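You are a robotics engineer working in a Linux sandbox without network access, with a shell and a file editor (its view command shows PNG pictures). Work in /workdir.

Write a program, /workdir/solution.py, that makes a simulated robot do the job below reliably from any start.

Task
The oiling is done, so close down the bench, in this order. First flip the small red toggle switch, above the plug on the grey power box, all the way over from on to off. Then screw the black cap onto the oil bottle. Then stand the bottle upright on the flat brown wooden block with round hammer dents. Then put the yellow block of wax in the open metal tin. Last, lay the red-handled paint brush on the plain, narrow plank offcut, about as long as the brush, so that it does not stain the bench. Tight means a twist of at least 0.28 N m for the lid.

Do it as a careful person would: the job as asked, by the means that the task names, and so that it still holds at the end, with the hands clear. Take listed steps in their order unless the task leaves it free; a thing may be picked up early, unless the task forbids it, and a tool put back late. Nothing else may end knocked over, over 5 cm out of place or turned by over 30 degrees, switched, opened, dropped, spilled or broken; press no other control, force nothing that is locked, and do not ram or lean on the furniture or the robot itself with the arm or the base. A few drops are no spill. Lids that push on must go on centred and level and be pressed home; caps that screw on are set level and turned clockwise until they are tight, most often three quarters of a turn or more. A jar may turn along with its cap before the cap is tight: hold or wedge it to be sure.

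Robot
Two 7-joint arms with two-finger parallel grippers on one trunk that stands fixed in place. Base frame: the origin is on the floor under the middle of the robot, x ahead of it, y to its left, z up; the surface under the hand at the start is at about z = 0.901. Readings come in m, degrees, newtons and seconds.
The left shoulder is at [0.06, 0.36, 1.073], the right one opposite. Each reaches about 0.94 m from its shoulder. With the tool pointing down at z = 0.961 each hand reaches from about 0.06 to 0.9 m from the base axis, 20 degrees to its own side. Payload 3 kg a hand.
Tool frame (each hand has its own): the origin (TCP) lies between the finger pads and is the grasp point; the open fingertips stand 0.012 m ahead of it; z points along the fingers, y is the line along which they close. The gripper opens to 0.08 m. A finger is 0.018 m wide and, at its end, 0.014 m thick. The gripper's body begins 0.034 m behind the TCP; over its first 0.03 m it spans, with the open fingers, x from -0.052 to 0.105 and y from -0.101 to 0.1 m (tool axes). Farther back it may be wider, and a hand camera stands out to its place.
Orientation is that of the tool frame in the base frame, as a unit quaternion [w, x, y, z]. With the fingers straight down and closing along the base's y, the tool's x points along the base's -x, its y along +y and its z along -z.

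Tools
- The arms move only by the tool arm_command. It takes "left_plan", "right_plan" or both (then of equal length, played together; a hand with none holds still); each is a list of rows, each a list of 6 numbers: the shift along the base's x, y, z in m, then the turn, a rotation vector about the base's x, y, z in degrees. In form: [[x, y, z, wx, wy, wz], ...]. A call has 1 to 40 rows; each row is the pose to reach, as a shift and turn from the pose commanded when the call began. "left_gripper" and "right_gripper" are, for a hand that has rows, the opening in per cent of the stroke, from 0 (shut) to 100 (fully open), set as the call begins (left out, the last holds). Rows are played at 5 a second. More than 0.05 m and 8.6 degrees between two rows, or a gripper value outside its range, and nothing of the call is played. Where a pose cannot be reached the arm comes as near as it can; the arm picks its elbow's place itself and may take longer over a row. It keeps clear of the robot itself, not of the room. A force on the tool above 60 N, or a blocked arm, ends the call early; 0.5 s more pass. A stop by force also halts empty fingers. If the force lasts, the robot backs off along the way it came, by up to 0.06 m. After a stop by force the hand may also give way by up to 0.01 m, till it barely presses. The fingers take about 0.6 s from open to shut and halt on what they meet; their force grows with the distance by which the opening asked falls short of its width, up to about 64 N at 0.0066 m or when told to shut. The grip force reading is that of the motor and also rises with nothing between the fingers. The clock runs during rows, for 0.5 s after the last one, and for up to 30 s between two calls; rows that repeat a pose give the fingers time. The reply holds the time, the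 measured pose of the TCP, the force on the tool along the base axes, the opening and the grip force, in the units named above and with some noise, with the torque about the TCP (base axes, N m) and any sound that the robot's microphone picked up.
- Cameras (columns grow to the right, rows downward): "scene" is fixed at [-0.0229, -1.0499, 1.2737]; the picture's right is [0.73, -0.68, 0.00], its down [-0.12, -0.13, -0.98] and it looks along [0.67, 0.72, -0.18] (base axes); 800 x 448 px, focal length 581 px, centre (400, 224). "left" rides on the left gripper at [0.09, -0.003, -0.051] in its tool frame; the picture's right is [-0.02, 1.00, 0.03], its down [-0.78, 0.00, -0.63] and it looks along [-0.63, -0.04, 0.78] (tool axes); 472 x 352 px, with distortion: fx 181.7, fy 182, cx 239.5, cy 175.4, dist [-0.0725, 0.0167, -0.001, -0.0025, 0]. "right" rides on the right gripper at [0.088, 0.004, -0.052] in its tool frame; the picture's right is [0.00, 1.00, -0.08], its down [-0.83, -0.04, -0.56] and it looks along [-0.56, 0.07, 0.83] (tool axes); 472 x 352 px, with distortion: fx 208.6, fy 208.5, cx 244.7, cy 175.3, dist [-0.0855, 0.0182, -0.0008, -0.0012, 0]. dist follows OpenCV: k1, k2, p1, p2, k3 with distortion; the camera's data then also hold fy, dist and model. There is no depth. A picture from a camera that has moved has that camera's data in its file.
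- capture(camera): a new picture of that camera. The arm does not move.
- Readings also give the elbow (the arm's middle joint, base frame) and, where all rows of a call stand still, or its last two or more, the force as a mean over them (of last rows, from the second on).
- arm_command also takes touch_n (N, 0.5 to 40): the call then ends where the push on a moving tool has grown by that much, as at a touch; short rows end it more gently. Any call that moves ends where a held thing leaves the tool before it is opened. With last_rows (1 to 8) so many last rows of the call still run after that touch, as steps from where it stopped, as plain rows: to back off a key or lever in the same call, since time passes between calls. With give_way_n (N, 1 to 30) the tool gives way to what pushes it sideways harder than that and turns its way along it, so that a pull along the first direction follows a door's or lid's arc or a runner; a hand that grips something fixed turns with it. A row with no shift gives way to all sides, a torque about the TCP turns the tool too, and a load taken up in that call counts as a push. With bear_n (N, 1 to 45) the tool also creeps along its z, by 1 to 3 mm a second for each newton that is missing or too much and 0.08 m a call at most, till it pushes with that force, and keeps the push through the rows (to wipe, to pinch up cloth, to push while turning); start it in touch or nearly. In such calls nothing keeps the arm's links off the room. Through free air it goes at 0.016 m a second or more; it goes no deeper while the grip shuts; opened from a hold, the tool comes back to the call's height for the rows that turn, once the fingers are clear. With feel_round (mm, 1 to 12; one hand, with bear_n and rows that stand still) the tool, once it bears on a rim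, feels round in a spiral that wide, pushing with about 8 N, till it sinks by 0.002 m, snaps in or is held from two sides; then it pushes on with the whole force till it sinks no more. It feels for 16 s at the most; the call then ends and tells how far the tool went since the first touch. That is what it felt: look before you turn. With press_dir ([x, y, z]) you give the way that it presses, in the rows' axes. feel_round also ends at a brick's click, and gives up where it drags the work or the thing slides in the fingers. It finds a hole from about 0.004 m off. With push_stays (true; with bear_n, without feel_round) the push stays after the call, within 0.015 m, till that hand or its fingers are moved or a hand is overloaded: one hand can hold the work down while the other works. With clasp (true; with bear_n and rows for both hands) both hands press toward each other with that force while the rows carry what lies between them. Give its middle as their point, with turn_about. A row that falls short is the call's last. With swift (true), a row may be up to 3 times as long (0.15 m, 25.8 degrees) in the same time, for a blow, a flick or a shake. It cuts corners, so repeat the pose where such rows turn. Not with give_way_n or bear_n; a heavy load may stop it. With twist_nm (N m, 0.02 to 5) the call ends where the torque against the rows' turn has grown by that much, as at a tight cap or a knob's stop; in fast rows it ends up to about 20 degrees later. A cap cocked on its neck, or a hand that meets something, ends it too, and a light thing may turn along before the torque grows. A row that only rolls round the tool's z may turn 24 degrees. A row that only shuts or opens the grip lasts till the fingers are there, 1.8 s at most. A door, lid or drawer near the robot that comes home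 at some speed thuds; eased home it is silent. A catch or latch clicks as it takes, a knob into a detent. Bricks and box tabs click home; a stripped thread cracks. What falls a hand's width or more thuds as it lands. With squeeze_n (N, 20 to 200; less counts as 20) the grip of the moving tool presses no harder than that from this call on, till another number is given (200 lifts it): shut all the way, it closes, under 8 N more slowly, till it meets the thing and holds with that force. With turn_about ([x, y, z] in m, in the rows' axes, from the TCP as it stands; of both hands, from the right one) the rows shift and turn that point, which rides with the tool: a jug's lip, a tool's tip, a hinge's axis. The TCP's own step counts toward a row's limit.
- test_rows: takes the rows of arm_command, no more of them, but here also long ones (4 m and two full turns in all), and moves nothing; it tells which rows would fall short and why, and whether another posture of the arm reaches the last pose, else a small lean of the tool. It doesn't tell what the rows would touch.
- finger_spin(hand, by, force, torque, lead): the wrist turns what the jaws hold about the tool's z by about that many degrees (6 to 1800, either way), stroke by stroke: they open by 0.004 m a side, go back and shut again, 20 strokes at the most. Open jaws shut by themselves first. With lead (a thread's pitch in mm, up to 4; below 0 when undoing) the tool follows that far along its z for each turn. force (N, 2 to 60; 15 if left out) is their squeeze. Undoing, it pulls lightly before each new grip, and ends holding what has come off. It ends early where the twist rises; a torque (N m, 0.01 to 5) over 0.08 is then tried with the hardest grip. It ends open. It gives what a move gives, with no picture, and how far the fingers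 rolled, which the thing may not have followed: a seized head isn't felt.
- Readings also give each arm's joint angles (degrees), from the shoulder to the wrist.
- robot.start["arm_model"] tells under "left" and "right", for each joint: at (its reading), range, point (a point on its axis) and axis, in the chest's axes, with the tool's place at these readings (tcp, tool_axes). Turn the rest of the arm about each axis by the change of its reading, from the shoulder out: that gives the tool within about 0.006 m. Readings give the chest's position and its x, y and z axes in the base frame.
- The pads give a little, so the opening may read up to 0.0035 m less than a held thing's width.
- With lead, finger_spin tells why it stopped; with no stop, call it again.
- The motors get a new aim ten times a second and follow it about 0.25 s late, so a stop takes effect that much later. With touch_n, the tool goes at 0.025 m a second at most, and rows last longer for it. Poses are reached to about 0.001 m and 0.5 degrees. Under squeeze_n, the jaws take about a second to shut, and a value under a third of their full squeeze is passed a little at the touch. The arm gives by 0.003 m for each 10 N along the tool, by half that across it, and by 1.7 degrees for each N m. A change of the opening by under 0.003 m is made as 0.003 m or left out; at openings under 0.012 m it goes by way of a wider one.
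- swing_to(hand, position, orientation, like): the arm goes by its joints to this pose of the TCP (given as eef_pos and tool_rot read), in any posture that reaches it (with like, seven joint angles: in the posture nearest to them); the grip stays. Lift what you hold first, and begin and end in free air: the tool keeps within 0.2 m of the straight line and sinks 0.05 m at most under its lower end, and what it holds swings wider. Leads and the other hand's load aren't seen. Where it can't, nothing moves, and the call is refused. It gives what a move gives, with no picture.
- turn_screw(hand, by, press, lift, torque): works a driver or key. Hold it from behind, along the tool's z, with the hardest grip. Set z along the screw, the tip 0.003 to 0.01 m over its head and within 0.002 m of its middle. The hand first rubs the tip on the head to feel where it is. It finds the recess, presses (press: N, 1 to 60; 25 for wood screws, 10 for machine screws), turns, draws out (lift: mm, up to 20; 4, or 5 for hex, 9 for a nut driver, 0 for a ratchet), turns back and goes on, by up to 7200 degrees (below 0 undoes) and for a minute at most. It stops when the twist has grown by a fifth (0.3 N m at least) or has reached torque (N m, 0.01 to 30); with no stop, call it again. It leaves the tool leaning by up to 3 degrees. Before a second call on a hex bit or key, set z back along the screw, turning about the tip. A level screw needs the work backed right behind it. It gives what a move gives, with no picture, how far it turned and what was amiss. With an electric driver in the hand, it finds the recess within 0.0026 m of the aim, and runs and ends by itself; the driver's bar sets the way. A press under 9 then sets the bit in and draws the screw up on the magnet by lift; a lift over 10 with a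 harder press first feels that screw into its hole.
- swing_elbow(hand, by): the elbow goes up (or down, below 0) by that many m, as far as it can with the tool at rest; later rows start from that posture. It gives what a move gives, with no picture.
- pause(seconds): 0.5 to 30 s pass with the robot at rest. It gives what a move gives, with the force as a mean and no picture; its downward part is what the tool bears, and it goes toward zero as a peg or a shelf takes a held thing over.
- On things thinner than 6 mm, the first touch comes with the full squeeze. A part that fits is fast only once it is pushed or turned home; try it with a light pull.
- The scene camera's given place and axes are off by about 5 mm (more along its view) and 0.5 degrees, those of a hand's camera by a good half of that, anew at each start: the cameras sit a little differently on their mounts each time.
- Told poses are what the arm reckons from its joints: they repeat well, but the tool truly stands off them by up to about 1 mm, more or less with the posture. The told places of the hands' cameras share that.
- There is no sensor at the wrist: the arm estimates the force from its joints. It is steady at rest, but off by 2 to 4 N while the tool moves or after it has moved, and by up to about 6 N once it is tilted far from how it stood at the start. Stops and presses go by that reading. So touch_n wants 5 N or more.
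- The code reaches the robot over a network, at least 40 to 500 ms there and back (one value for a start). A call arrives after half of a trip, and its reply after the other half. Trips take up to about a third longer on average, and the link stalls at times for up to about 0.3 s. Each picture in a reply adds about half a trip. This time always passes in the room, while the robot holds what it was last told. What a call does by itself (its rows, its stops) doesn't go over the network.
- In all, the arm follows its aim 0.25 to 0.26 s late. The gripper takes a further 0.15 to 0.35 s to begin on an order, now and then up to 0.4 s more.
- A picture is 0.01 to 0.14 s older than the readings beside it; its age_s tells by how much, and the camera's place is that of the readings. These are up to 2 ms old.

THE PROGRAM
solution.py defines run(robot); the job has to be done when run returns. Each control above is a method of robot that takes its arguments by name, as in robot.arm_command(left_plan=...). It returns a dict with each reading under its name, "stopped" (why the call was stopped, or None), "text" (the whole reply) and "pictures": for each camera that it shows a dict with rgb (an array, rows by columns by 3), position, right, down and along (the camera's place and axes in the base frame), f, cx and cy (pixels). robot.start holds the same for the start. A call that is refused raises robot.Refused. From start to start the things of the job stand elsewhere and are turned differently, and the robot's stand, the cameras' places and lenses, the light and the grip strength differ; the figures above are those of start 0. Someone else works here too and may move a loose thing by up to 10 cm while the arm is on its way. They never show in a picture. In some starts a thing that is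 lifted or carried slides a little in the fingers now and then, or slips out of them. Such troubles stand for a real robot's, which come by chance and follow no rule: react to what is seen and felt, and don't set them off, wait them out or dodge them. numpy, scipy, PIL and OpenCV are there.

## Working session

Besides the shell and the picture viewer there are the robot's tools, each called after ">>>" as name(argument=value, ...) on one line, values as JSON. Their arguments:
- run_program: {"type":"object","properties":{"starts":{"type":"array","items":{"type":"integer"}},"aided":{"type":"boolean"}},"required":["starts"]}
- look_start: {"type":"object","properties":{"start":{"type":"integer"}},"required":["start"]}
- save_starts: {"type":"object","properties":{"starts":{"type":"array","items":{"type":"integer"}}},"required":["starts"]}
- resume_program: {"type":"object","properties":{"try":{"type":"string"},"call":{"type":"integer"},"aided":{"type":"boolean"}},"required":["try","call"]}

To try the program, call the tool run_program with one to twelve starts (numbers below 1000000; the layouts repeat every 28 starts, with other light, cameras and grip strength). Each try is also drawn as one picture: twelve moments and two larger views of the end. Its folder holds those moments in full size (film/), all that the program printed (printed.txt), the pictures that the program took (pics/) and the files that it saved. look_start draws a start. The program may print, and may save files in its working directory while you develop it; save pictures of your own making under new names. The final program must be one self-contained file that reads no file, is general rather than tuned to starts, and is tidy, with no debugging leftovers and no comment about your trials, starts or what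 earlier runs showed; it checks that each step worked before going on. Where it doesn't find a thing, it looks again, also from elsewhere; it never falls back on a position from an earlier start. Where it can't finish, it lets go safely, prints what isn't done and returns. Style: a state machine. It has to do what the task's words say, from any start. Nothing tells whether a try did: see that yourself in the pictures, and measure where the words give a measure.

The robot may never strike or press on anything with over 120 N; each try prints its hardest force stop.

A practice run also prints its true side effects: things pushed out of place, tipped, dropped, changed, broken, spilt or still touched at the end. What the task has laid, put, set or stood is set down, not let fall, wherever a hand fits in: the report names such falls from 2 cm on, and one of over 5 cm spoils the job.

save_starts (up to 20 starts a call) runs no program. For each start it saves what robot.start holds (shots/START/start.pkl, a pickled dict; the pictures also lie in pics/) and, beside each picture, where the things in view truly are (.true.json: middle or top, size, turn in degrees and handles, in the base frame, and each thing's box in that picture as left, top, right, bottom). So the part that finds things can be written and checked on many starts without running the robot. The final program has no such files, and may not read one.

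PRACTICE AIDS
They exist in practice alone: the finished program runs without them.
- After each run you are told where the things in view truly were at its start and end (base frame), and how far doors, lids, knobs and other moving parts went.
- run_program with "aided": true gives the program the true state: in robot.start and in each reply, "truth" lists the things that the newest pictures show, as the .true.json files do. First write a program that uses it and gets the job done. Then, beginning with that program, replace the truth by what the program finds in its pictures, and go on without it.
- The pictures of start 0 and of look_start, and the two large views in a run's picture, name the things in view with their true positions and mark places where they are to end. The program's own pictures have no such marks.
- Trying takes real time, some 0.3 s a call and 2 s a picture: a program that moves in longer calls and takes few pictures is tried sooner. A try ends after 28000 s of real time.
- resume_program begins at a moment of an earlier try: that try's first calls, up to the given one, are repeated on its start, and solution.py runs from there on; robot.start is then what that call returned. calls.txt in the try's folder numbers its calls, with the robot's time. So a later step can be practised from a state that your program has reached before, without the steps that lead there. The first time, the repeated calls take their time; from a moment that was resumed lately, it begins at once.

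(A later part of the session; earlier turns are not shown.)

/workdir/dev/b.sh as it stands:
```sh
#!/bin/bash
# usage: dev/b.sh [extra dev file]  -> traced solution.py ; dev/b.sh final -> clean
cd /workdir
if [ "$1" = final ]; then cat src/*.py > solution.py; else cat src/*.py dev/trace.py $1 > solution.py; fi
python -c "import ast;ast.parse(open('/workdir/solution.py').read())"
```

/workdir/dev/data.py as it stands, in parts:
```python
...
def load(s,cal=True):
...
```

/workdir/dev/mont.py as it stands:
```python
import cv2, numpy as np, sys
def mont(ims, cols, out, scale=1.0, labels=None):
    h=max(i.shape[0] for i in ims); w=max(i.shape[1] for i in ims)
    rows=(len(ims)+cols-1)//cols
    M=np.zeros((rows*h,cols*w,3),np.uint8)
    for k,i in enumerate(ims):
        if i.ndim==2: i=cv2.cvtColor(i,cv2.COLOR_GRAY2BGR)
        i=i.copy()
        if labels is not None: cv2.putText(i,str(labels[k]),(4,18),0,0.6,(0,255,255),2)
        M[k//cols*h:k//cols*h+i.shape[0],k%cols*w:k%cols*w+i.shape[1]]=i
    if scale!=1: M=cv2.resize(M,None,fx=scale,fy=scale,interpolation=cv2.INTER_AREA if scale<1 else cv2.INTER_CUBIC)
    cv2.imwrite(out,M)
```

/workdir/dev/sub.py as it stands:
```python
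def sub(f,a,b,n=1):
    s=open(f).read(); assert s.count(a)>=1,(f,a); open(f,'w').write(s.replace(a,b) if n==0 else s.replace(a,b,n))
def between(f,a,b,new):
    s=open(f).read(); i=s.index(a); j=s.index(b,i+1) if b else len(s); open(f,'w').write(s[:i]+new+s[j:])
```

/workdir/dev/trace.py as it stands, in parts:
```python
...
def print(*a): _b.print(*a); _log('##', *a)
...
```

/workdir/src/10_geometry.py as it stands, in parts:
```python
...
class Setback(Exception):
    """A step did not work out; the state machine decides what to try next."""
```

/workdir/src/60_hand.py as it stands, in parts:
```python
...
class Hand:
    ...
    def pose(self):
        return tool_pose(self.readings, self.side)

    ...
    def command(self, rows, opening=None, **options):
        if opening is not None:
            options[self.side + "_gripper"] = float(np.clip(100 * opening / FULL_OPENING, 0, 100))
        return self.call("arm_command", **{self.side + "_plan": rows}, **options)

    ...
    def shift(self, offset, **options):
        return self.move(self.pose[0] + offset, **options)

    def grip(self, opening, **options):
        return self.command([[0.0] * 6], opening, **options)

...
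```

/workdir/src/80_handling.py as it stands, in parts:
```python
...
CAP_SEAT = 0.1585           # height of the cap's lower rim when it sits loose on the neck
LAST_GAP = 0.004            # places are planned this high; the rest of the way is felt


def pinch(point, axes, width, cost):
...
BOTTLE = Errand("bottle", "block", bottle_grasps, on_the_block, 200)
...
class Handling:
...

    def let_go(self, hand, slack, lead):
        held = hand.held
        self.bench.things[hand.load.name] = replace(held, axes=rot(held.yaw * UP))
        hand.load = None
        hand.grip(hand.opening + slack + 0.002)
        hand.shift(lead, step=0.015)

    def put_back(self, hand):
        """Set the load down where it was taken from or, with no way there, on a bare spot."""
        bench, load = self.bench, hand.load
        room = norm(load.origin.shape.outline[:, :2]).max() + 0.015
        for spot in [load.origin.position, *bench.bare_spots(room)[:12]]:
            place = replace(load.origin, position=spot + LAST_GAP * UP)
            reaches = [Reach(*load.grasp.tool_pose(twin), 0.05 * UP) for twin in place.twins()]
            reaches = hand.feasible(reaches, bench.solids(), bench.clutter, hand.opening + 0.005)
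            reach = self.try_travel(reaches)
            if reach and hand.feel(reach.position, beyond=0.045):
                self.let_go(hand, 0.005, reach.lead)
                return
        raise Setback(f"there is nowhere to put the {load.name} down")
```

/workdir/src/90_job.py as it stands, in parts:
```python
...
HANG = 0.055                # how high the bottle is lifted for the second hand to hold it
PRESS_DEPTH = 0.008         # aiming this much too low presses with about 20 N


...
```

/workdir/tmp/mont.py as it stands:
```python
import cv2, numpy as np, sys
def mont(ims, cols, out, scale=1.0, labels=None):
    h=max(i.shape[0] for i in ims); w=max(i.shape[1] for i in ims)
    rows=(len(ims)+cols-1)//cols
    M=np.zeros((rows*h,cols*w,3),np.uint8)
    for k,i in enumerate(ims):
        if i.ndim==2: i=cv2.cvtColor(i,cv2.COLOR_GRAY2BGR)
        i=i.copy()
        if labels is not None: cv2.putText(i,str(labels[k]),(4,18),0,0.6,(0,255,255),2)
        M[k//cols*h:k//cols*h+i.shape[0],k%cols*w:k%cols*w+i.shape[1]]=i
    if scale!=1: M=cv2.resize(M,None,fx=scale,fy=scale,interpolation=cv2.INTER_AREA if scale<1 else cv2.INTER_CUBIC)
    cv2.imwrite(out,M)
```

>>> resume_program(try="038_start122", call=81, aided=true)

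```text
start 122: the program ran to its end; ended at 161 s after 25 calls; force stops 0; side effects: none; picture: runs/040_start122/film.png
truly, at the start (base frame, m): power switch middle [0.856, -0.607, 1.107], turned to 24.9 degrees (shut -25.0, open 25.0); linseed oil bottle middle [0.662, -0.212, 0.985], turned 117.0 degrees; striking block middle [0.777, -0.077, 0.913], turned -32.0 degrees; beeswax block middle [0.727, -0.274, 0.913], turned 58.0 degrees; open tin middle [0.929, -0.303, 0.932], turned -104.0 degrees; paint brush middle [0.667, -0.484, 0.909], turned -44.0 degrees; wood offcut middle [0.535, -0.039, 0.919], turned 24.0 degrees; lid middle [0.563, -0.249, 0.909], turned -26.0 degrees
truly, at the end (base frame, m): power switch middle [0.856, -0.607, 1.094], turned to -25.0 degrees (shut -25.0, open 25.0); linseed oil bottle middle [0.668, -0.208, 0.985], turned 110.0 degrees; striking block middle [0.777, -0.077, 0.913], turned -32.0 degrees; beeswax block middle [0.727, -0.274, 0.913], turned 58.0 degrees; open tin middle [0.929, -0.303, 0.932], turned -104.0 degrees; paint brush middle [0.667, -0.484, 0.909], turned -44.0 degrees; wood offcut middle [0.535, -0.039, 0.919], turned 24.0 degrees; lid middle [0.668, -0.208, 1.064], turned -128.0 degrees; wood chip middle [0.799, -0.266, 0.903], turned 107.0 degrees; oak peg middle [0.863, -0.156, 0.912], turned -109.0 degrees; battery charger middle [0.779, -0.412, 0.928], turned -46.0 degrees; bolt drawer middle [0.704, 0.009, 0.753], slid to 0.0 (shut 0.0, open 0.33); vice jaw middle [0.584, -0.544, 0.834], slid to -0.0 (shut -0.07, open 0.049); battery charger cord middle [0.839, -0.557, 0.921]; wooden mallet middle [1.07, 0.043, 0.937], turned 44.0 degrees; battery charger plug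 middle [0.856, -0.606, 1.016], turned -136.0 degrees
truly, parts that move: power switch turns from -25 (shut) to 25 (open) degrees: 24.9 at the start, -25 to 24.9 on the way, -25 at the end; bolt drawer slides from 0 (shut) to 330 (open) mm: 0 at the start, 0 to 0 on the way, 0 at the end; vice jaw slides from -70 (shut) to 49 (open) mm: -0 at the start, -0 to -0 on the way, -0 at the end
    1 [[0.666, -0.214, 1.064], [0.032, 0.032, 0.016], -131.0, 0, [1.056, 1.073]]
open [0.6609, -0.2125, 1.0724] 0.0372 0.0 [0.0, -0.9, -0.9] None None
    2 [[0.667, -0.212, 1.065], [0.032, 0.032, 0.016], -130.0, 1, [1.056, 1.073]]
up [0.6606, -0.2128, 1.0769] 0.0372 0.1 [0.2, -0.6, -4.3] None None
    3 [[0.667, -0.212, 1.069], [0.032, 0.032, 0.016], -129.0, 1, [1.06, 1.077]]
down [0.6614, -0.2123, 1.0726] 0.0372 0.8 [0.4, 0.4, -0.2] None None
    4 [[0.668, -0.212, 1.065], [0.032, 0.032, 0.016], -129.0, 1, [1.056, 1.073]]
open [0.6609, -0.2123, 1.0724] 0.0405 0.2 [-0.3, -0.1, -0.5] None None
    5 [[0.668, -0.21, 1.064], [0.032, 0.032, 0.016], -129.0, 0, [1.056, 1.073]]
up [0.6605, -0.2128, 1.0773] 0.0405 0.0 [0.0, -0.9, -4.1] None None
    6 [[0.668, -0.211, 1.069], [0.032, 0.032, 0.016], -128.0, 1, [1.061, 1.077]]
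down [0.6609, -0.2123, 1.0731] 0.0405 0.0 [0.2, -0.7, -0.6] None None
    7 [[0.667, -0.21, 1.065], [0.032, 0.032, 0.016], -128.0, 1, [1.056, 1.073]]
open [0.661, -0.2126, 1.072] 0.0444 0.3 [0.5, -0.7, -0.7] None None
    8 [[0.668, -0.208, 1.064], [0.032, 0.032, 0.016], -128.0, 0, [1.056, 1.072]]
up [0.6607, -0.2126, 1.0783] 0.0444 0.1 [0.5, -1.2, -2.1] None None
    9 [[0.668, -0.208, 1.064], [0.032, 0.032, 0.016], -128.0, 0, [1.056, 1.072]]
down [0.6611, -0.2123, 1.0722] 0.0444 0.0 [0.3, -0.7, -1.2] None None
    10 [[0.668, -0.208, 1.064], [0.032, 0.032, 0.016], -128.0, 0, [1.056, 1.072]]
open [0.6611, -0.2122, 1.0723] 0.0504 0.1 [0.3, -0.6, -1.2] None None
    11 [[0.668, -0.208, 1.064], [0.032, 0.032, 0.016], -128.0, 0, [1.056, 1.072]]
up [0.6608, -0.2123, 1.0785] 0.0504 0.0 [0.1, -0.8, -1.5] None None
    12 [[0.668, -0.208, 1.064], [0.032, 0.032, 0.016], -128.0, 0, [1.056, 1.072]]
down [0.6613, -0.2123, 1.0718] 0.0504 0.1 [0.5, -0.5, -1.4] None None
    13 [[0.668, -0.208, 1.064], [0.032, 0.032, 0.016], -128.0, 0, [1.056, 1.072]]
```

```bash
cd /workdir && python - <<'EOF'
import cv2,numpy as np
ims=[cv2.resize(cv2.imread('runs/040_start122/x%02d.png'%i)[170:340,130:340],None,fx=3,fy=3,interpolation=cv2.INTER_CUBIC) for i in (1,3,6,8,9,12)]
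ims=[(255*(i/255.)**0.55).astype(np.uint8) for i in ims]
cv2.imwrite('tmp/a.png',np.vstack([np.hstack(ims[:3]),np.hstack(ims[3:])]))
EOF
```

```text
(no output)
```

View /workdir/tmp/a.png

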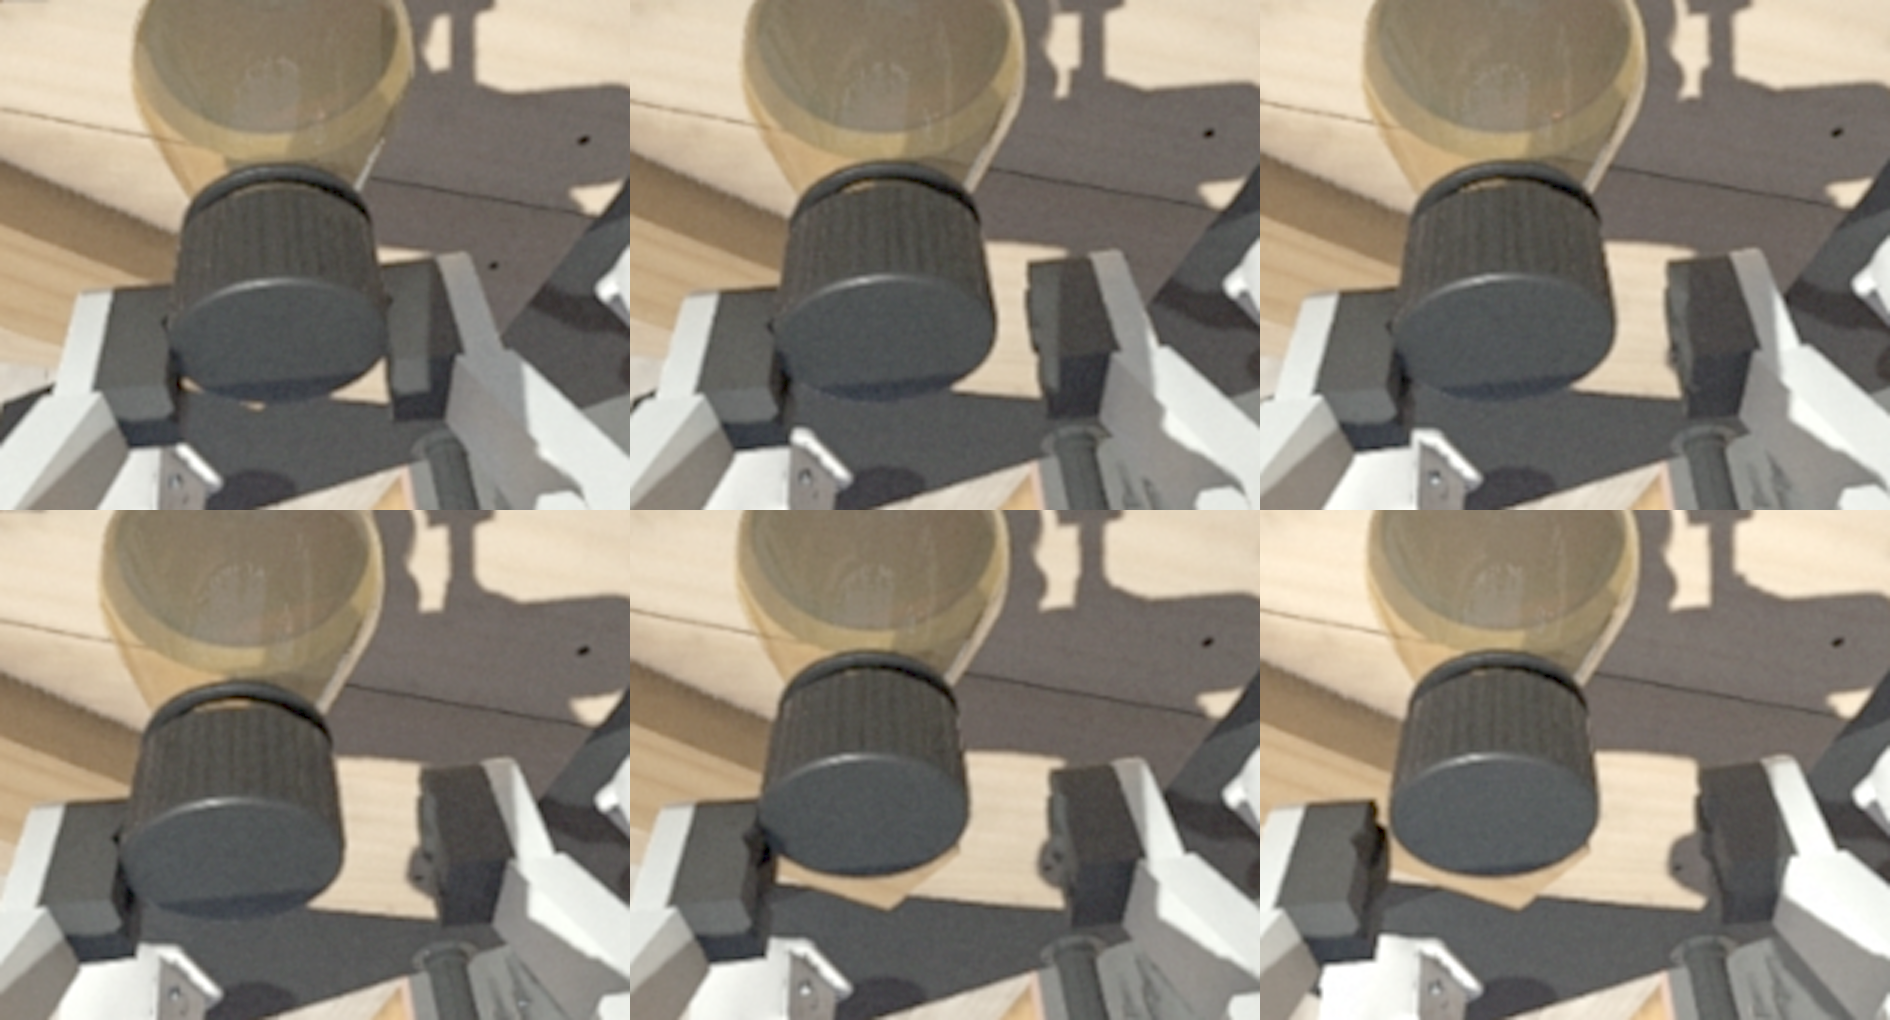

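```bash
cd /workdir && cat > solution.py <<'EOF'
import numpy as np, cv2
def run(robot):
    n=[0]
    def show(tag):
        r=robot.capture(camera='right'); n[0]+=1
        for t in r['truth']:
            if t['name'] in('lid',): print('   ', n[0], [v for k,v in t.items() if k in('centre','tilt','yaw','foot_top_z')])
    def cmd(tag,rows,**k):
        r=robot.arm_command(right_plan=rows,**k); print(tag,r['right_eef_pos'],r['right_opening'],r['right_gripper_force'],r['right_ft_force'],r['stopped'],r.get('heard')); show(tag)
    show('start')
    cmd('press',[[0,0,-0.003,0,0,0],[0,0,-0.005,0,0,0]])
    cmd('open',[[0]*6],right_gripper=100*0.056/0.08)
    cmd('up',[[0,0,0.005*i,0,0,0] for i in range(1,4)])
EOF
```

```text
(no output)
```

>>> resume_program(try="038_start122", call=81, aided=true)

```text
start 122: the program ran to its end; ended at 147 s after 7 calls; force stops 0; side effects: oil bottle/cap is still touched; oil bottle does not stay where it was left; oil bottle/cap does not stay where it was left; picture: runs/041_start122/film.png
truly, at the start (base frame, m): power switch middle [0.856, -0.607, 1.107], turned to 24.9 degrees (shut -25.0, open 25.0); linseed oil bottle middle [0.662, -0.212, 0.985], turned 117.0 degrees; striking block middle [0.777, -0.077, 0.913], turned -32.0 degrees; beeswax block middle [0.727, -0.274, 0.913], turned 58.0 degrees; open tin middle [0.929, -0.303, 0.932], turned -104.0 degrees; paint brush middle [0.667, -0.484, 0.909], turned -44.0 degrees; wood offcut middle [0.535, -0.039, 0.919], turned 24.0 degrees; lid middle [0.563, -0.249, 0.909], turned -26.0 degrees
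truly, at the end (base frame, m): power switch middle [0.856, -0.607, 1.094], turned to -25.0 degrees (shut -25.0, open 25.0); linseed oil bottle middle [0.671, -0.202, 0.994], turned 109.0 degrees; striking block middle [0.777, -0.077, 0.913], turned -32.0 degrees; beeswax block middle [0.727, -0.274, 0.913], turned 58.0 degrees; open tin middle [0.929, -0.303, 0.932], turned -104.0 degrees; paint brush middle [0.667, -0.484, 0.909], turned -44.0 degrees; wood offcut middle [0.535, -0.039, 0.919], turned 24.0 degrees; lid middle [0.671, -0.203, 1.073], turned -129.0 degrees; wood chip middle [0.799, -0.266, 0.903], turned 107.0 degrees; oak peg middle [0.863, -0.156, 0.912], turned -109.0 degrees; battery charger middle [0.779, -0.412, 0.928], turned -46.0 degrees; bolt drawer middle [0.704, 0.009, 0.753], slid to 0.0 (shut 0.0, open 0.33); vice jaw middle [0.584, -0.544, 0.834], slid to -0.0 (shut -0.07, open 0.049); battery charger cord middle [0.839, -0.557, 0.921]; wooden mallet middle [1.07, 0.043, 0.937], turned 44.0 degrees; battery charger plug middle [0.856, -0.606, 1.016], turned -136.0 degrees
truly, parts that move: power switch turns from -25 (shut) to 25 (open) degrees: 24.9 at the start, -25 to 24.9 on the way, -25 at the end; bolt drawer slides from 0 (shut) to 330 (open) mm: 0 at the start, 0 to 0 on the way, 0 at the end; vice jaw slides from -70 (shut) to 49 (open) mm: -0 at the start, -0 to -0 on the way, -0 at the end
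    1 [[0.666, -0.214, 1.064], -131.0, 0, [1.056, 1.073]]
press [0.6609, -0.2123, 1.0724] 0.0303 53.4 [-1.6, -1.3, 5.5] None None
    2 [[0.666, -0.214, 1.064], -131.0, 0, [1.056, 1.073]]
open [0.661, -0.2124, 1.0724] 0.0564 0.1 [0.0, -1.0, -0.7] None None
    3 [[0.671, -0.203, 1.065], -131.0, 4, [1.056, 1.075]]
up [0.6607, -0.2125, 1.0811] 0.0564 0.1 [0.7, -0.6, -4.6] None None
    4 [[0.671, -0.203, 1.073], -129.0, 1, [1.065, 1.081]]
```

```bash
cd /workdir && cat > tmp/xh.py <<'EOF'
import numpy as np, cv2
def tools(robot):
    n=[0]
    def show(tag):
        r=robot.capture(camera='right'); n[0]+=1
        cv2.imwrite('x%02d.png'%n[0], cv2.cvtColor(np.asarray(r['pictures']['right']['rgb']),cv2.COLOR_RGB2BGR))
        for t in r['truth']:
            if t['name'] in('lid',): print('   ', n[0], [v for k,v in t.items() if k in('centre','tilt','yaw')])
    def cmd(tag,rows=[[0]*6],o=None,h='right',**k):
        if o is not None: k[h+'_gripper']=100*o/0.08
        r=robot.arm_command(**{h+'_plan':rows},**k); print(tag,r['right_eef_pos'],r['right_opening'],r['right_gripper_force'],r['right_ft_force'],r['left_ft_force'],r['stopped'],r.get('heard'),end=''); show(tag)
    show('start')
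    return cmd
EOF
cat tmp/xh.py - > solution.py <<'EOF'
def run(robot):
    cmd=tools(robot)
    for o in (0.034,0.038,0.044): cmd('open',o=o)
    cmd('close',o=0,squeeze_n=200)
    cmd('lopen',o=0.08,h='left')
    cmd('lback',[[-0.015*i,0.026*i,0.005*i,0,0,0] for i in range(1,4)],h='left')
    cmd('down',[[0,0,-0.002*i,0,0,0] for i in range(1,35)],touch_n=7)
    cmd('open',o=0.0373)
    cmd('up',[[0,0,0.002*i,0,0,0] for i in range(1,4)])
EOF
```

```text
(no output)
```

>>> resume_program(try="038_start122", call=76, aided=true)

```text
start 122: the program ran to its end; ended at 148 s after 19 calls; force stops 0; side effects: none; picture: runs/042_start122/film.png
truly, at the start (base frame, m): power switch middle [0.856, -0.607, 1.107], turned to 24.9 degrees (shut -25.0, open 25.0); linseed oil bottle middle [0.662, -0.212, 0.985], turned 117.0 degrees; striking block middle [0.777, -0.077, 0.913], turned -32.0 degrees; beeswax block middle [0.727, -0.274, 0.913], turned 58.0 degrees; open tin middle [0.929, -0.303, 0.932], turned -104.0 degrees; paint brush middle [0.667, -0.484, 0.909], turned -44.0 degrees; wood offcut middle [0.535, -0.039, 0.919], turned 24.0 degrees; lid middle [0.563, -0.249, 0.909], turned -26.0 degrees
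truly, at the end (base frame, m): power switch middle [0.856, -0.607, 1.094], turned to -25.0 degrees (shut -25.0, open 25.0); linseed oil bottle middle [0.662, -0.216, 0.985], turned 108.0 degrees; striking block middle [0.777, -0.077, 0.913], turned -32.0 degrees; beeswax block middle [0.727, -0.274, 0.913], turned 58.0 degrees; open tin middle [0.929, -0.303, 0.932], turned -104.0 degrees; paint brush middle [0.667, -0.484, 0.909], turned -44.0 degrees; wood offcut middle [0.535, -0.039, 0.919], turned 24.0 degrees; lid middle [0.662, -0.216, 1.064], turned -130.0 degrees; wood chip middle [0.799, -0.266, 0.903], turned 107.0 degrees; oak peg middle [0.863, -0.156, 0.912], turned -109.0 degrees; battery charger middle [0.779, -0.412, 0.928], turned -46.0 degrees; bolt drawer middle [0.704, 0.009, 0.753], slid to 0.0 (shut 0.0, open 0.33); vice jaw middle [0.584, -0.544, 0.834], slid to -0.0 (shut -0.07, open 0.049); battery charger cord middle [0.839, -0.557, 0.921]; wooden mallet middle [1.07, 0.043, 0.937], turned 44.0 degrees; battery charger plug middle [0.856, -0.606, 1.016], turned -136.0 degrees
truly, parts that move: power switch turns from -25 (shut) to 25 (open) degrees: 24.9 at the start, -25 to 24.9 on the way, -25 at the end; vice jaw slides from -70 (shut) to 49 (open) mm: -0 at the start, -0 to -0 on the way, -0 at the end; vice handle turns from 0 (shut) to 360 (open) degrees: -0 at the start, -0 to -0 on the way, -0 at the end; square lock nut turns from 0 (shut) to 180 (open) degrees: 180 at the start, 180 to 180 on the way, 180 at the end; bolt drawer slides from 0 (shut) to 330 (open) mm: 0 at the start, 0 to 0 on the way, 0 at the end
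    1 [[0.665, -0.215, 1.119], -132.0, 1]
open [0.6608, -0.2134, 1.1275] 0.0342 0.1 [0.6, -1.0, -1.1] [-2.0, -1.8, -0.7] None None    2 [[0.666, -0.215, 1.119], -131.0, 1]
open [0.6608, -0.2134, 1.1273] 0.0384 0.0 [0.7, -0.9, -1.1] [-2.0, -1.8, -0.6] None None    3 [[0.666, -0.215, 1.119], -131.0, 1]
open [0.6609, -0.2134, 1.1273] 0.0444 0.1 [0.7, -0.9, -1.2] [-2.1, -1.7, -0.5] None None    4 [[0.666, -0.215, 1.119], -131.0, 1]
close [0.6608, -0.2132, 1.1274] 0.0303 52.7 [1.6, -1.3, -1.0] [-2.2, -0.4, 0.2] None None    5 [[0.665, -0.215, 1.119], -131.0, 1]
lopen [0.6607, -0.2131, 1.126] 0.0303 52.6 [0.3, -1.0, -1.5] [-0.7, -0.7, 0.6] None None    6 [[0.665, -0.215, 1.118], -131.0, 1]
lback [0.6608, -0.2126, 1.1265] 0.0303 52.2 [0.6, -1.8, -1.2] [-0.6, 1.5, -2.0] None None    7 [[0.665, -0.215, 1.118], -131.0, 1]
down [0.6609, -0.2127, 1.073] 0.0303 53.1 [0.4, -0.7, -0.9] [-1.8, 0.4, -0.7] stopped in row 31 (right hand): the force on the tool changed by as much as was asked; the commanded pose now lies on the row's line, as far along as the tool got None    8 [[0.665, -0.215, 1.065], -131.0, 1]
open [0.6609, -0.2126, 1.0729] 0.0372 0.0 [0.4, -0.3, -1.1] [-1.7, 0.4, -0.7] None None    9 [[0.664, -0.217, 1.065], -131.0, 1]
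up [0.6608, -0.2129, 1.0792] 0.0372 0.0 [1.1, -0.6, -1.1] [-1.8, 0.4, -0.8] None None    10 [[0.662, -0.216, 1.064], -130.0, 0]
```

```bash
cd /workdir && cat tmp/xh.py - > solution.py <<'EOF'
def run(robot):
    cmd=tools(robot)
    cmd('open',[[0,0,-0.002*i,0,0,0] for i in (1,2,3,4,5,5,5)],o=0.044)
    cmd('up',[[0,0,0.004*i,0,0,0] for i in range(1,5)])
EOF
```

```text
(no output)
```

>>> resume_program(try="038_start122", call=81, aided=true)

```text
start 122: the program ran to its end; ended at 146 s after 5 calls; force stops 0; side effects: oil bottle/cap is still touched; picture: runs/043_start122/film.png
truly, at the start (base frame, m): power switch middle [0.856, -0.607, 1.107], turned to 24.9 degrees (shut -25.0, open 25.0); linseed oil bottle middle [0.662, -0.212, 0.985], turned 117.0 degrees; striking block middle [0.777, -0.077, 0.913], turned -32.0 degrees; beeswax block middle [0.727, -0.274, 0.913], turned 58.0 degrees; open tin middle [0.929, -0.303, 0.932], turned -104.0 degrees; paint brush middle [0.667, -0.484, 0.909], turned -44.0 degrees; wood offcut middle [0.535, -0.039, 0.919], turned 24.0 degrees; lid middle [0.563, -0.249, 0.909], turned -26.0 degrees
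truly, at the end (base frame, m): power switch middle [0.856, -0.607, 1.094], turned to -25.0 degrees (shut -25.0, open 25.0); linseed oil bottle middle [0.668, -0.208, 0.989], turned 109.0 degrees; striking block middle [0.777, -0.077, 0.913], turned -32.0 degrees; beeswax block middle [0.727, -0.274, 0.913], turned 58.0 degrees; open tin middle [0.929, -0.303, 0.932], turned -104.0 degrees; paint brush middle [0.667, -0.484, 0.909], turned -44.0 degrees; wood offcut middle [0.535, -0.039, 0.919], turned 24.0 degrees; lid middle [0.669, -0.209, 1.069], turned -129.0 degrees; wood chip middle [0.799, -0.266, 0.903], turned 107.0 degrees; oak peg middle [0.863, -0.156, 0.912], turned -109.0 degrees; battery charger middle [0.779, -0.412, 0.928], turned -46.0 degrees; bolt drawer middle [0.704, 0.009, 0.753], slid to 0.0 (shut 0.0, open 0.33); vice jaw middle [0.584, -0.544, 0.834], slid to -0.0 (shut -0.07, open 0.049); battery charger cord middle [0.839, -0.557, 0.921]; wooden mallet middle [1.07, 0.043, 0.937], turned 44.0 degrees; battery charger plug middle [0.856, -0.606, 1.016], turned -136.0 degrees
truly, parts that move: power switch turns from -25 (shut) to 25 (open) degrees: 24.9 at the start, -25 to 24.9 on the way, -25 at the end; bolt drawer slides from 0 (shut) to 330 (open) mm: 0 at the start, 0 to 0 on the way, 0 at the end; vice jaw slides from -70 (shut) to 49 (open) mm: -0 at the start, -0 to -0 on the way, -0 at the end
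    1 [[0.666, -0.214, 1.064], -131.0, 0]
open [0.6614, -0.2117, 1.0719] 0.0444 0.3 [0.4, -0.4, 14.9] [0.4, -2.0, 3.0] None None    2 [[0.669, -0.208, 1.065], -131.0, 3]
up [0.6605, -0.2127, 1.0764] 0.0444 0.0 [1.2, -0.7, -3.8] [0.5, -3.0, 3.6] None None    3 [[0.669, -0.209, 1.069], -129.0, 1]
```

```bash
cd /workdir && cat tmp/xh.py - > solution.py <<'EOF'
def run(robot):
    cmd=tools(robot)
    cmd('open',o=0.044)
    cmd('turn',[[0,0,-0.005,0,0,0]]+[[0,0,-0.01,0,0,-a] for a in (0,0,8,16,24)])
    cmd('up',[[0,0,0.004*i,0,0,0] for i in range(1,5)])
EOF
```

```text
(no output)
```

>>> resume_program(try="038_start122", call=81, aided=true)

```text
start 122: the program ran to its end; ended at 147 s after 7 calls; force stops 0; side effects: none; picture: runs/044_start122/film.png
truly, at the start (base frame, m): power switch middle [0.856, -0.607, 1.107], turned to 24.9 degrees (shut -25.0, open 25.0); linseed oil bottle middle [0.662, -0.212, 0.985], turned 117.0 degrees; striking block middle [0.777, -0.077, 0.913], turned -32.0 degrees; beeswax block middle [0.727, -0.274, 0.913], turned 58.0 degrees; open tin middle [0.929, -0.303, 0.932], turned -104.0 degrees; paint brush middle [0.667, -0.484, 0.909], turned -44.0 degrees; wood offcut middle [0.535, -0.039, 0.919], turned 24.0 degrees; lid middle [0.563, -0.249, 0.909], turned -26.0 degrees
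truly, at the end (base frame, m): power switch middle [0.856, -0.607, 1.094], turned to -25.0 degrees (shut -25.0, open 25.0); linseed oil bottle middle [0.666, -0.212, 0.985], turned 102.0 degrees; striking block middle [0.777, -0.077, 0.913], turned -32.0 degrees; beeswax block middle [0.727, -0.274, 0.913], turned 58.0 degrees; open tin middle [0.929, -0.303, 0.932], turned -104.0 degrees; paint brush middle [0.667, -0.484, 0.909], turned -44.0 degrees; wood offcut middle [0.535, -0.039, 0.919], turned 24.0 degrees; lid middle [0.666, -0.212, 1.064], turned -137.0 degrees; wood chip middle [0.799, -0.266, 0.903], turned 107.0 degrees; oak peg middle [0.863, -0.156, 0.912], turned -109.0 degrees; battery charger middle [0.779, -0.412, 0.928], turned -46.0 degrees; bolt drawer middle [0.704, 0.009, 0.753], slid to 0.0 (shut 0.0, open 0.33); vice jaw middle [0.584, -0.544, 0.834], slid to -0.0 (shut -0.07, open 0.049); battery charger cord middle [0.839, -0.557, 0.921]; wooden mallet middle [1.07, 0.043, 0.937], turned 44.0 degrees; battery charger plug middle [0.856, -0.606, 1.016], turned -136.0 degrees
truly, parts that move: power switch turns from -25 (shut) to 25 (open) degrees: 24.9 at the start, -25 to 24.9 on the way, -25 at the end; bolt drawer slides from 0 (shut) to 330 (open) mm: 0 at the start, 0 to 0 on the way, 0 at the end; vice jaw slides from -70 (shut) to 49 (open) mm: -0 at the start, -0 to -0 on the way, -0 at the end; vice handle turns from 0 (shut) to 360 (open) degrees: -0 at the start, -0 to -0 on the way, -0 at the end
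    1 [[0.666, -0.214, 1.064], -131.0, 0]
open [0.6609, -0.2125, 1.0725] 0.0444 0.0 [0.1, -1.2, -0.9] [0.8, -1.8, 3.0] None None    2 [[0.669, -0.209, 1.065], -131.0, 2]
turn [0.6602, -0.212, 1.0625] 0.0444 0.0 [1.0, -1.1, -0.9] [0.3, -2.0, 0.9] None None    3 [[0.666, -0.212, 1.064], -137.0, 0]
up [0.6606, -0.2122, 1.0783] 0.0444 0.1 [1.1, -0.7, -1.2] [0.9, -2.0, 2.2] None None    4 [[0.666, -0.212, 1.064], -137.0, 0]
```

```bash
cd /workdir && cat > tmp/e.py <<'EOF'
exec(open('/workdir/dev/sub.py').read())
H='/workdir/src/80_handling.py'; J='/workdir/src/90_job.py'
between(H,'    def let_go(self','    def put_back','''    def let_go(self, hand, slack, lead):
        name, held = hand.load.name, hand.held
        hand.grip(hand.opening + slack + 0.002)
        if name == "bottle" and not any(self.sinks_past_cap(hand, twist) for twist in (0, 24, -24, 24)):
            hand.grip(0, squeeze_n=BOTTLE.squeeze)
            raise Setback("the bottle's cap clings to a finger")
        self.bench.things[name], hand.load = replace(held, axes=rot(held.yaw * UP)), None
        hand.shift(lead, step=0.015)

    @staticmethod
    def sinks_past_cap(hand, twist):
        """Open fingers that can sink are free of the cap; a twist loosens it if it clings to a pad."""
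        level = hand.pose[0][2]
        hand.command([[0, 0, -PRESS_DEPTH, 0, 0, -twist * third / 3] for third in (0, 0, 0, 1, 2, 3, 2, 1, 0)])
        sunk = level - hand.pose[0][2]
        hand.command([[0, 0, PRESS_DEPTH, 0, 0, 0]])
        return sunk > PRESS_DEPTH / 2

''')
sub(J,'PRESS_DEPTH = 0.008         # aiming this much too low presses with about 20 N\n','')
sub(H,'the rest of the way is felt\n','the rest of the way is felt\nPRESS_DEPTH = 0.008         # aiming this much too low presses with about 15 N\n')
sub(H,'''max() + 0.015
        for spot''','''max() + 0.015
        slack = BOTTLE.slack if load.name == "bottle" else 0.005
        for spot''')
sub(H,'bench.clutter, hand.opening + 0.005)','bench.clutter, hand.opening + slack)')
sub(H,'self.let_go(hand, 0.005, reach.lead)','self.let_go(hand, slack, reach.lead)')
EOF
python tmp/e.py; cat tmp/xh.py - > solution.py <<'EOF'
def run(robot):
    cmd=tools(robot)
    cmd('open',o=0.044)
    for twist in (0,24,-24):
        cmd('turn',[[0, 0, -0.008, 0, 0, -twist * third / 3] for third in (0, 0, 0, 1, 2, 3, 2, 1, 0)])
        cmd('up',[[0,0,0.008,0,0,0]])
    cmd('up',[[0,0,0.008,0,0,0]])
EOF
```

```text
(no output)
```

>>> resume_program(try="038_start122", call=81, aided=true)

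```text
start 122: the program ran to its end; ended at 156 s after 17 calls; force stops 0; side effects: none; picture: runs/045_start122/film.png
truly, at the start (base frame, m): power switch middle [0.856, -0.607, 1.107], turned to 24.9 degrees (shut -25.0, open 25.0); linseed oil bottle middle [0.662, -0.212, 0.985], turned 117.0 degrees; striking block middle [0.777, -0.077, 0.913], turned -32.0 degrees; beeswax block middle [0.727, -0.274, 0.913], turned 58.0 degrees; open tin middle [0.929, -0.303, 0.932], turned -104.0 degrees; paint brush middle [0.667, -0.484, 0.909], turned -44.0 degrees; wood offcut middle [0.535, -0.039, 0.919], turned 24.0 degrees; lid middle [0.563, -0.249, 0.909], turned -26.0 degrees
truly, at the end (base frame, m): power switch middle [0.856, -0.607, 1.094], turned to -25.0 degrees (shut -25.0, open 25.0); linseed oil bottle middle [0.665, -0.212, 0.985], turned 102.0 degrees; striking block middle [0.777, -0.077, 0.913], turned -32.0 degrees; beeswax block middle [0.727, -0.274, 0.913], turned 58.0 degrees; open tin middle [0.929, -0.303, 0.932], turned -104.0 degrees; paint brush middle [0.667, -0.484, 0.909], turned -44.0 degrees; wood offcut middle [0.535, -0.039, 0.919], turned 24.0 degrees; lid middle [0.665, -0.212, 1.064], turned -136.0 degrees; wood chip middle [0.799, -0.266, 0.903], turned 107.0 degrees; oak peg middle [0.863, -0.156, 0.912], turned -109.0 degrees; battery charger middle [0.779, -0.412, 0.928], turned -46.0 degrees; bolt drawer middle [0.704, 0.009, 0.753], slid to 0.0 (shut 0.0, open 0.33); vice jaw middle [0.584, -0.544, 0.834], slid to -0.0 (shut -0.07, open 0.049); battery charger cord middle [0.839, -0.557, 0.921]; wooden mallet middle [1.07, 0.043, 0.937], turned 44.0 degrees; battery charger plug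 middle [0.856, -0.606, 1.016], turned -136.0 degrees
truly, parts that move: power switch turns from -25 (shut) to 25 (open) degrees: 24.9 at the start, -25 to 24.9 on the way, -25 at the end; bolt drawer slides from 0 (shut) to 330 (open) mm: 0 at the start, 0 to 0 on the way, 0 at the end; vice jaw slides from -70 (shut) to 49 (open) mm: -0 at the start, -0 to -0 on the way, -0 at the end; vice handle turns from 0 (shut) to 360 (open) degrees: -0 at the start, -0 to -0 on the way, -0 at the end
    1 [[0.666, -0.214, 1.064], -131.0, 0]
open [0.6609, -0.2125, 1.0725] 0.0444 0.0 [0.2, -1.2, -0.9] [0.9, -1.7, 3.2] None None    2 [[0.669, -0.209, 1.065], -131.0, 2]
turn [0.6611, -0.2123, 1.0721] 0.0444 0.1 [-0.3, -1.1, 11.8] [0.8, -1.6, 3.1] None None    3 [[0.669, -0.208, 1.065], -131.0, 2]
up [0.6603, -0.2123, 1.0721] 0.0444 0.0 [0.0, -0.9, -0.4] [0.9, -1.8, 3.2] None None    4 [[0.668, -0.208, 1.065], -131.0, 2]
turn [0.6606, -0.2128, 1.0644] 0.0444 0.0 [0.7, -0.5, -1.7] [0.6, -1.4, 0.5] None None    5 [[0.665, -0.212, 1.064], -136.0, 0]
up [0.6604, -0.2125, 1.0725] 0.0444 0.0 [0.5, -1.0, -1.4] [0.9, -1.2, 0.5] None None    6 [[0.665, -0.212, 1.064], -136.0, 0]
turn [0.6604, -0.2123, 1.064] 0.0444 0.0 [-0.1, -1.1, -1.7] [1.1, -1.3, 0.3] None None    7 [[0.665, -0.212, 1.064], -136.0, 0]
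up [0.6606, -0.2122, 1.0728] 0.0444 0.1 [-0.4, -0.9, -0.2] [1.2, -0.9, 0.2] None None    8 [[0.665, -0.212, 1.064], -136.0, 0]
up [0.6604, -0.2123, 1.0798] 0.0444 0.0 [-0.3, -0.9, -0.8] [0.5, -2.1, 0.8] None None    9 [[0.665, -0.212, 1.064], -136.0, 0]
```

>>> save_starts(starts=[1008,1009,1010,1011,1012,1013,1014,1015,1016,1017,1018,1019,1020,1021,1022,1023,1024,1025,1026,1027])

```text
shots/1008: start.pkl, pics/000_scene.true.json, pics/000_right.true.json, pics/000_left.true.json
shots/1009: start.pkl, pics/000_scene.true.json, pics/000_right.true.json, pics/000_left.true.json
shots/1010: start.pkl, pics/000_scene.true.json, pics/000_right.true.json, pics/000_left.true.json
shots/1011: start.pkl, pics/000_scene.true.json, pics/000_right.true.json, pics/000_left.true.json
shots/1012: start.pkl, pics/000_scene.true.json, pics/000_right.true.json, pics/000_left.true.json
shots/1013: start.pkl, pics/000_scene.true.json, pics/000_right.true.json, pics/000_left.true.json
shots/1014: start.pkl, pics/000_scene.true.json, pics/000_right.true.json, pics/000_left.true.json
shots/1015: start.pkl, pics/000_scene.true.json, pics/000_right.true.json, pics/000_left.true.json
shots/1016: start.pkl, pics/000_scene.true.json, pics/000_right.true.json, pics/000_left.true.json
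shots/1017: start.pkl, pics/000_scene.true.json, pics/000_right.true.json, pics/000_left.true.json
shots/1018: start.pkl, pics/000_scene.true.json, pics/000_right.true.json, pics/000_left.true.json
shots/1019: start.pkl, pics/000_scene.true.json, pics/000_right.true.json, pics/000_left.true.json
shots/1020: start.pkl, pics/000_scene.true.json, pics/000_right.true.json, pics/000_left.true.json
shots/1021: start.pkl, pics/000_scene.true.json, pics/000_right.true.json, pics/000_left.true.json
shots/1022: start.pkl, pics/000_scene.true.json, pics/000_right.true.json, pics/000_left.true.json
shots/1023: start.pkl, pics/000_scene.true.json, pics/000_right.true.json, pics/000_left.true.json
shots/1024: start.pkl, pics/000_scene.true.json, pics/000_right.true.json, pics/000_left.true.json
shots/1025: start.pkl, pics/000_scene.true.json, pics/000_right.true.json, pics/000_left.true.json
shots/1026: start.pkl, pics/000_scene.true.json, pics/000_right.true.json, pics/000_left.true.json
shots/1027: start.pkl, pics/000_scene.true.json, pics/000_right.true.json, pics/000_left.true.json
```

```bash
cd /workdir && dev/b.sh && nproc && cat dev/data.py | head -40
```

```text
2
import glob,pickle,re,time,sys,os
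os.environ.setdefault('OPENBLAS_NUM_THREADS','1')
sys.path.insert(0,'/workdir/dev')
from mont import mont
for f in sorted(glob.glob('/workdir/src/*.py')): exec(compile(open(f).read(),f,'exec'))
cv2.setNumThreads(1)
np.set_printoptions(precision=1,suppress=True,linewidth=200)
RUNS={int(re.search(r'start(\d+)',d).group(1)):d for d in sorted(glob.glob('/workdir/runs/00[89]_*')+glob.glob('/workdir/data/*'))}
def load(s,cal=True):
    P=[p for p in pickle.load(open(RUNS[s]+'/pics.pkl','rb')) if p['cam']!='scene']
    st=dict(P[0]['readings']); st['pictures']={p['cam']:p for p in P[:2]}
    M={h:ArmModel(st,h) for h in('left','right')}; mounts={h:np.zeros(6) for h in M}
    V=[]
    for p in P:
        r=p['readings']; C=[M[h].hull(np.array(r[h+'_joint angles']),np.vstack([M[h].body,M[h].finger_spheres(r[h+'_opening'])]+([p['load'][h]] if 'load' in p else []))) for h in M]
        v=View(p,mounts[p['cam']],np.vstack([c[0][0] for c in C]),np.concatenate([c[1] for c in C])); v.tag=p['tag']; v.truth=p['truth']; v.cam=p['cam']; v.readings=r; V.append(v)
    T={}
    for p in P[::-1]: T.update(p['truth'])
    S=[v for v in V if v.tag=='survey']; mid=np.mean([v.position[1] for v in S[2:]])
    z=None
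    if cal:
        f=RUNS[s]+'/cal.pkl'
        if cal=='new' or not os.path.exists(f):
            z=calibrate(S,list(mounts.values()),Grid(np.array([0.65,mid]),0.55,0.002)); pickle.dump((z,mounts),open(f,'wb'))
        else:
            z,m=pickle.load(open(f,'rb'))
            for h in m: mounts[h][:]=m[h]
        for v in V: v.apply_mount()
    return V,T,z,mounts,mid
NAMES={'cap':'lid','bottle':'linseed oil bottle','tin':'open tin','brush':'paint brush','wax':'beeswax block','block':'striking block','offcut':'wood offcut','charger':'battery charger','power box':'power switch','beam':'open tin'}
def true_thing(n,T,z):
    sw=T['power switch']; piv=np.array(sw['pivot']); v=unit(np.array(sw['axis'])); u=np.cross(v,UP)
    if n=='power box': return Thing(SHAPES[n],at_height(piv,z),rot(heading(u)*UP))
    if n=='beam': return Thing(SHAPES[n],at_height(piv-0.178*u+0.31*v,z),rot(heading(v)*UP))
    t=T[NAMES[n]]; sc={'block':t['size'][1]/0.161,'offcut':t['size'][0]/0.235}.get(n,1)
    return Thing(SHAPES[n],at_height(t['centre'],z),rot((t['yaw']+90*(n=='block'))*UP),sc)
```

>>> save_starts(starts=[1028,1029,1030,1031,1032,1033,1034,1035,1036,1037,1038,1039,1040,1041,1042,1043,1044,1045,1046,1047])

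```text
shots/1028: start.pkl, pics/000_scene.true.json, pics/000_right.true.json, pics/000_left.true.json
shots/1029: start.pkl, pics/000_scene.true.json, pics/000_right.true.json, pics/000_left.true.json
shots/1030: start.pkl, pics/000_scene.true.json, pics/000_right.true.json, pics/000_left.true.json
shots/1031: start.pkl, pics/000_scene.true.json, pics/000_right.true.json, pics/000_left.true.json
shots/1032: start.pkl, pics/000_scene.true.json, pics/000_right.true.json, pics/000_left.true.json
shots/1033: start.pkl, pics/000_scene.true.json, pics/000_right.true.json, pics/000_left.true.json
shots/1034: start.pkl, pics/000_scene.true.json, pics/000_right.true.json, pics/000_left.true.json
shots/1035: start.pkl, pics/000_scene.true.json, pics/000_right.true.json, pics/000_left.true.json
shots/1036: start.pkl, pics/000_scene.true.json, pics/000_right.true.json, pics/000_left.true.json
shots/1037: start.pkl, pics/000_scene.true.json, pics/000_right.true.json, pics/000_left.true.json
shots/1038: start.pkl, pics/000_scene.true.json, pics/000_right.true.json, pics/000_left.true.json
shots/1039: start.pkl, pics/000_scene.true.json, pics/000_right.true.json, pics/000_left.true.json
shots/1040: start.pkl, pics/000_scene.true.json, pics/000_right.true.json, pics/000_left.true.json
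shots/1041: start.pkl, pics/000_scene.true.json, pics/000_right.true.json, pics/000_left.true.json
shots/1042: start.pkl, pics/000_scene.true.json, pics/000_right.true.json, pics/000_left.true.json
shots/1043: start.pkl, pics/000_scene.true.json, pics/000_right.true.json, pics/000_left.true.json
shots/1044: start.pkl, pics/000_scene.true.json, pics/000_right.true.json, pics/000_left.true.json
shots/1045: start.pkl, pics/000_scene.true.json, pics/000_right.true.json, pics/000_left.true.json
shots/1046: start.pkl, pics/000_scene.true.json, pics/000_right.true.json, pics/000_left.true.json
shots/1047: start.pkl, pics/000_scene.true.json, pics/000_right.true.json, pics/000_left.true.json
```

>>> save_starts(starts=[1048,1049,1050,1051,1052,1053,1054,1055,1056,1057,1058,1059,1060,1061,1062,1063,1064,1065,1066,1067])

```text
shots/1048: start.pkl, pics/000_scene.true.json, pics/000_right.true.json, pics/000_left.true.json
shots/1049: start.pkl, pics/000_scene.true.json, pics/000_right.true.json, pics/000_left.true.json
shots/1050: start.pkl, pics/000_scene.true.json, pics/000_right.true.json, pics/000_left.true.json
shots/1051: start.pkl, pics/000_scene.true.json, pics/000_right.true.json, pics/000_left.true.json
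shots/1052: start.pkl, pics/000_scene.true.json, pics/000_right.true.json, pics/000_left.true.json
shots/1053: start.pkl, pics/000_scene.true.json, pics/000_right.true.json, pics/000_left.true.json
shots/1054: start.pkl, pics/000_scene.true.json, pics/000_right.true.json, pics/000_left.true.json
shots/1055: start.pkl, pics/000_scene.true.json, pics/000_right.true.json, pics/000_left.true.json
shots/1056: start.pkl, pics/000_scene.true.json, pics/000_right.true.json, pics/000_left.true.json
shots/1057: start.pkl, pics/000_scene.true.json, pics/000_right.true.json, pics/000_left.true.json
shots/1058: start.pkl, pics/000_scene.true.json, pics/000_right.true.json, pics/000_left.true.json
shots/1059: start.pkl, pics/000_scene.true.json, pics/000_right.true.json, pics/000_left.true.json
shots/1060: start.pkl, pics/000_scene.true.json, pics/000_right.true.json, pics/000_left.true.json
shots/1061: start.pkl, pics/000_scene.true.json, pics/000_right.true.json, pics/000_left.true.json
shots/1062: start.pkl, pics/000_scene.true.json, pics/000_right.true.json, pics/000_left.true.json
shots/1063: start.pkl, pics/000_scene.true.json, pics/000_right.true.json, pics/000_left.true.json
shots/1064: start.pkl, pics/000_scene.true.json, pics/000_right.true.json, pics/000_left.true.json
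shots/1065: start.pkl, pics/000_scene.true.json, pics/000_right.true.json, pics/000_left.true.json
shots/1066: start.pkl, pics/000_scene.true.json, pics/000_right.true.json, pics/000_left.true.json
shots/1067: start.pkl, pics/000_scene.true.json, pics/000_right.true.json, pics/000_left.true.json
```

>>> save_starts(starts=[1068,1069,1070,1071,1072,1073,1074,1075,1076,1077,1078,1079,1080,1081,1082,1083,1084,1085,1086,1087])

```text
shots/1068: start.pkl, pics/000_scene.true.json, pics/000_right.true.json, pics/000_left.true.json
shots/1069: start.pkl, pics/000_scene.true.json, pics/000_right.true.json, pics/000_left.true.json
shots/1070: start.pkl, pics/000_scene.true.json, pics/000_right.true.json, pics/000_left.true.json
shots/1071: start.pkl, pics/000_scene.true.json, pics/000_right.true.json, pics/000_left.true.json
shots/1072: start.pkl, pics/000_scene.true.json, pics/000_right.true.json, pics/000_left.true.json
shots/1073: start.pkl, pics/000_scene.true.json, pics/000_right.true.json, pics/000_left.true.json
shots/1074: start.pkl, pics/000_scene.true.json, pics/000_right.true.json, pics/000_left.true.json
shots/1075: start.pkl, pics/000_scene.true.json, pics/000_right.true.json, pics/000_left.true.json
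shots/1076: start.pkl, pics/000_scene.true.json, pics/000_right.true.json, pics/000_left.true.json
shots/1077: start.pkl, pics/000_scene.true.json, pics/000_right.true.json, pics/000_left.true.json
shots/1078: start.pkl, pics/000_scene.true.json, pics/000_right.true.json, pics/000_left.true.json
shots/1079: start.pkl, pics/000_scene.true.json, pics/000_right.true.json, pics/000_left.true.json
shots/1080: start.pkl, pics/000_scene.true.json, pics/000_right.true.json, pics/000_left.true.json
shots/1081: start.pkl, pics/000_scene.true.json, pics/000_right.true.json, pics/000_left.true.json
shots/1082: start.pkl, pics/000_scene.true.json, pics/000_right.true.json, pics/000_left.true.json
shots/1083: start.pkl, pics/000_scene.true.json, pics/000_right.true.json, pics/000_left.true.json
shots/1084: start.pkl, pics/000_scene.true.json, pics/000_right.true.json, pics/000_left.true.json
shots/1085: start.pkl, pics/000_scene.true.json, pics/000_right.true.json, pics/000_left.true.json
shots/1086: start.pkl, pics/000_scene.true.json, pics/000_right.true.json, pics/000_left.true.json
shots/1087: start.pkl, pics/000_scene.true.json, pics/000_right.true.json, pics/000_left.true.json
```

>>> save_starts(starts=[1088,1089,1090,1091,1092,1093,1094,1095,1096,1097,1098,1099,1100,1101,1102,1103,1104,1105,1106,1107])

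```text
shots/1088: start.pkl, pics/000_scene.true.json, pics/000_right.true.json, pics/000_left.true.json
shots/1089: start.pkl, pics/000_scene.true.json, pics/000_right.true.json, pics/000_left.true.json
shots/1090: start.pkl, pics/000_scene.true.json, pics/000_right.true.json, pics/000_left.true.json
shots/1091: start.pkl, pics/000_scene.true.json, pics/000_right.true.json, pics/000_left.true.json
shots/1092: start.pkl, pics/000_scene.true.json, pics/000_right.true.json, pics/000_left.true.json
shots/1093: start.pkl, pics/000_scene.true.json, pics/000_right.true.json, pics/000_left.true.json
shots/1094: start.pkl, pics/000_scene.true.json, pics/000_right.true.json, pics/000_left.true.json
shots/1095: start.pkl, pics/000_scene.true.json, pics/000_right.true.json, pics/000_left.true.json
shots/1096: start.pkl, pics/000_scene.true.json, pics/000_right.true.json, pics/000_left.true.json
shots/1097: start.pkl, pics/000_scene.true.json, pics/000_right.true.json, pics/000_left.true.json
shots/1098: start.pkl, pics/000_scene.true.json, pics/000_right.true.json, pics/000_left.true.json
shots/1099: start.pkl, pics/000_scene.true.json, pics/000_right.true.json, pics/000_left.true.json
shots/1100: start.pkl, pics/000_scene.true.json, pics/000_right.true.json, pics/000_left.true.json
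shots/1101: start.pkl, pics/000_scene.true.json, pics/000_right.true.json, pics/000_left.true.json
shots/1102: start.pkl, pics/000_scene.true.json, pics/000_right.true.json, pics/000_left.true.json
shots/1103: start.pkl, pics/000_scene.true.json, pics/000_right.true.json, pics/000_left.true.json
shots/1104: start.pkl, pics/000_scene.true.json, pics/000_right.true.json, pics/000_left.true.json
shots/1105: start.pkl, pics/000_scene.true.json, pics/000_right.true.json, pics/000_left.true.json
shots/1106: start.pkl, pics/000_scene.true.json, pics/000_right.true.json, pics/000_left.true.json
shots/1107: start.pkl, pics/000_scene.true.json, pics/000_right.true.json, pics/000_left.true.json
```

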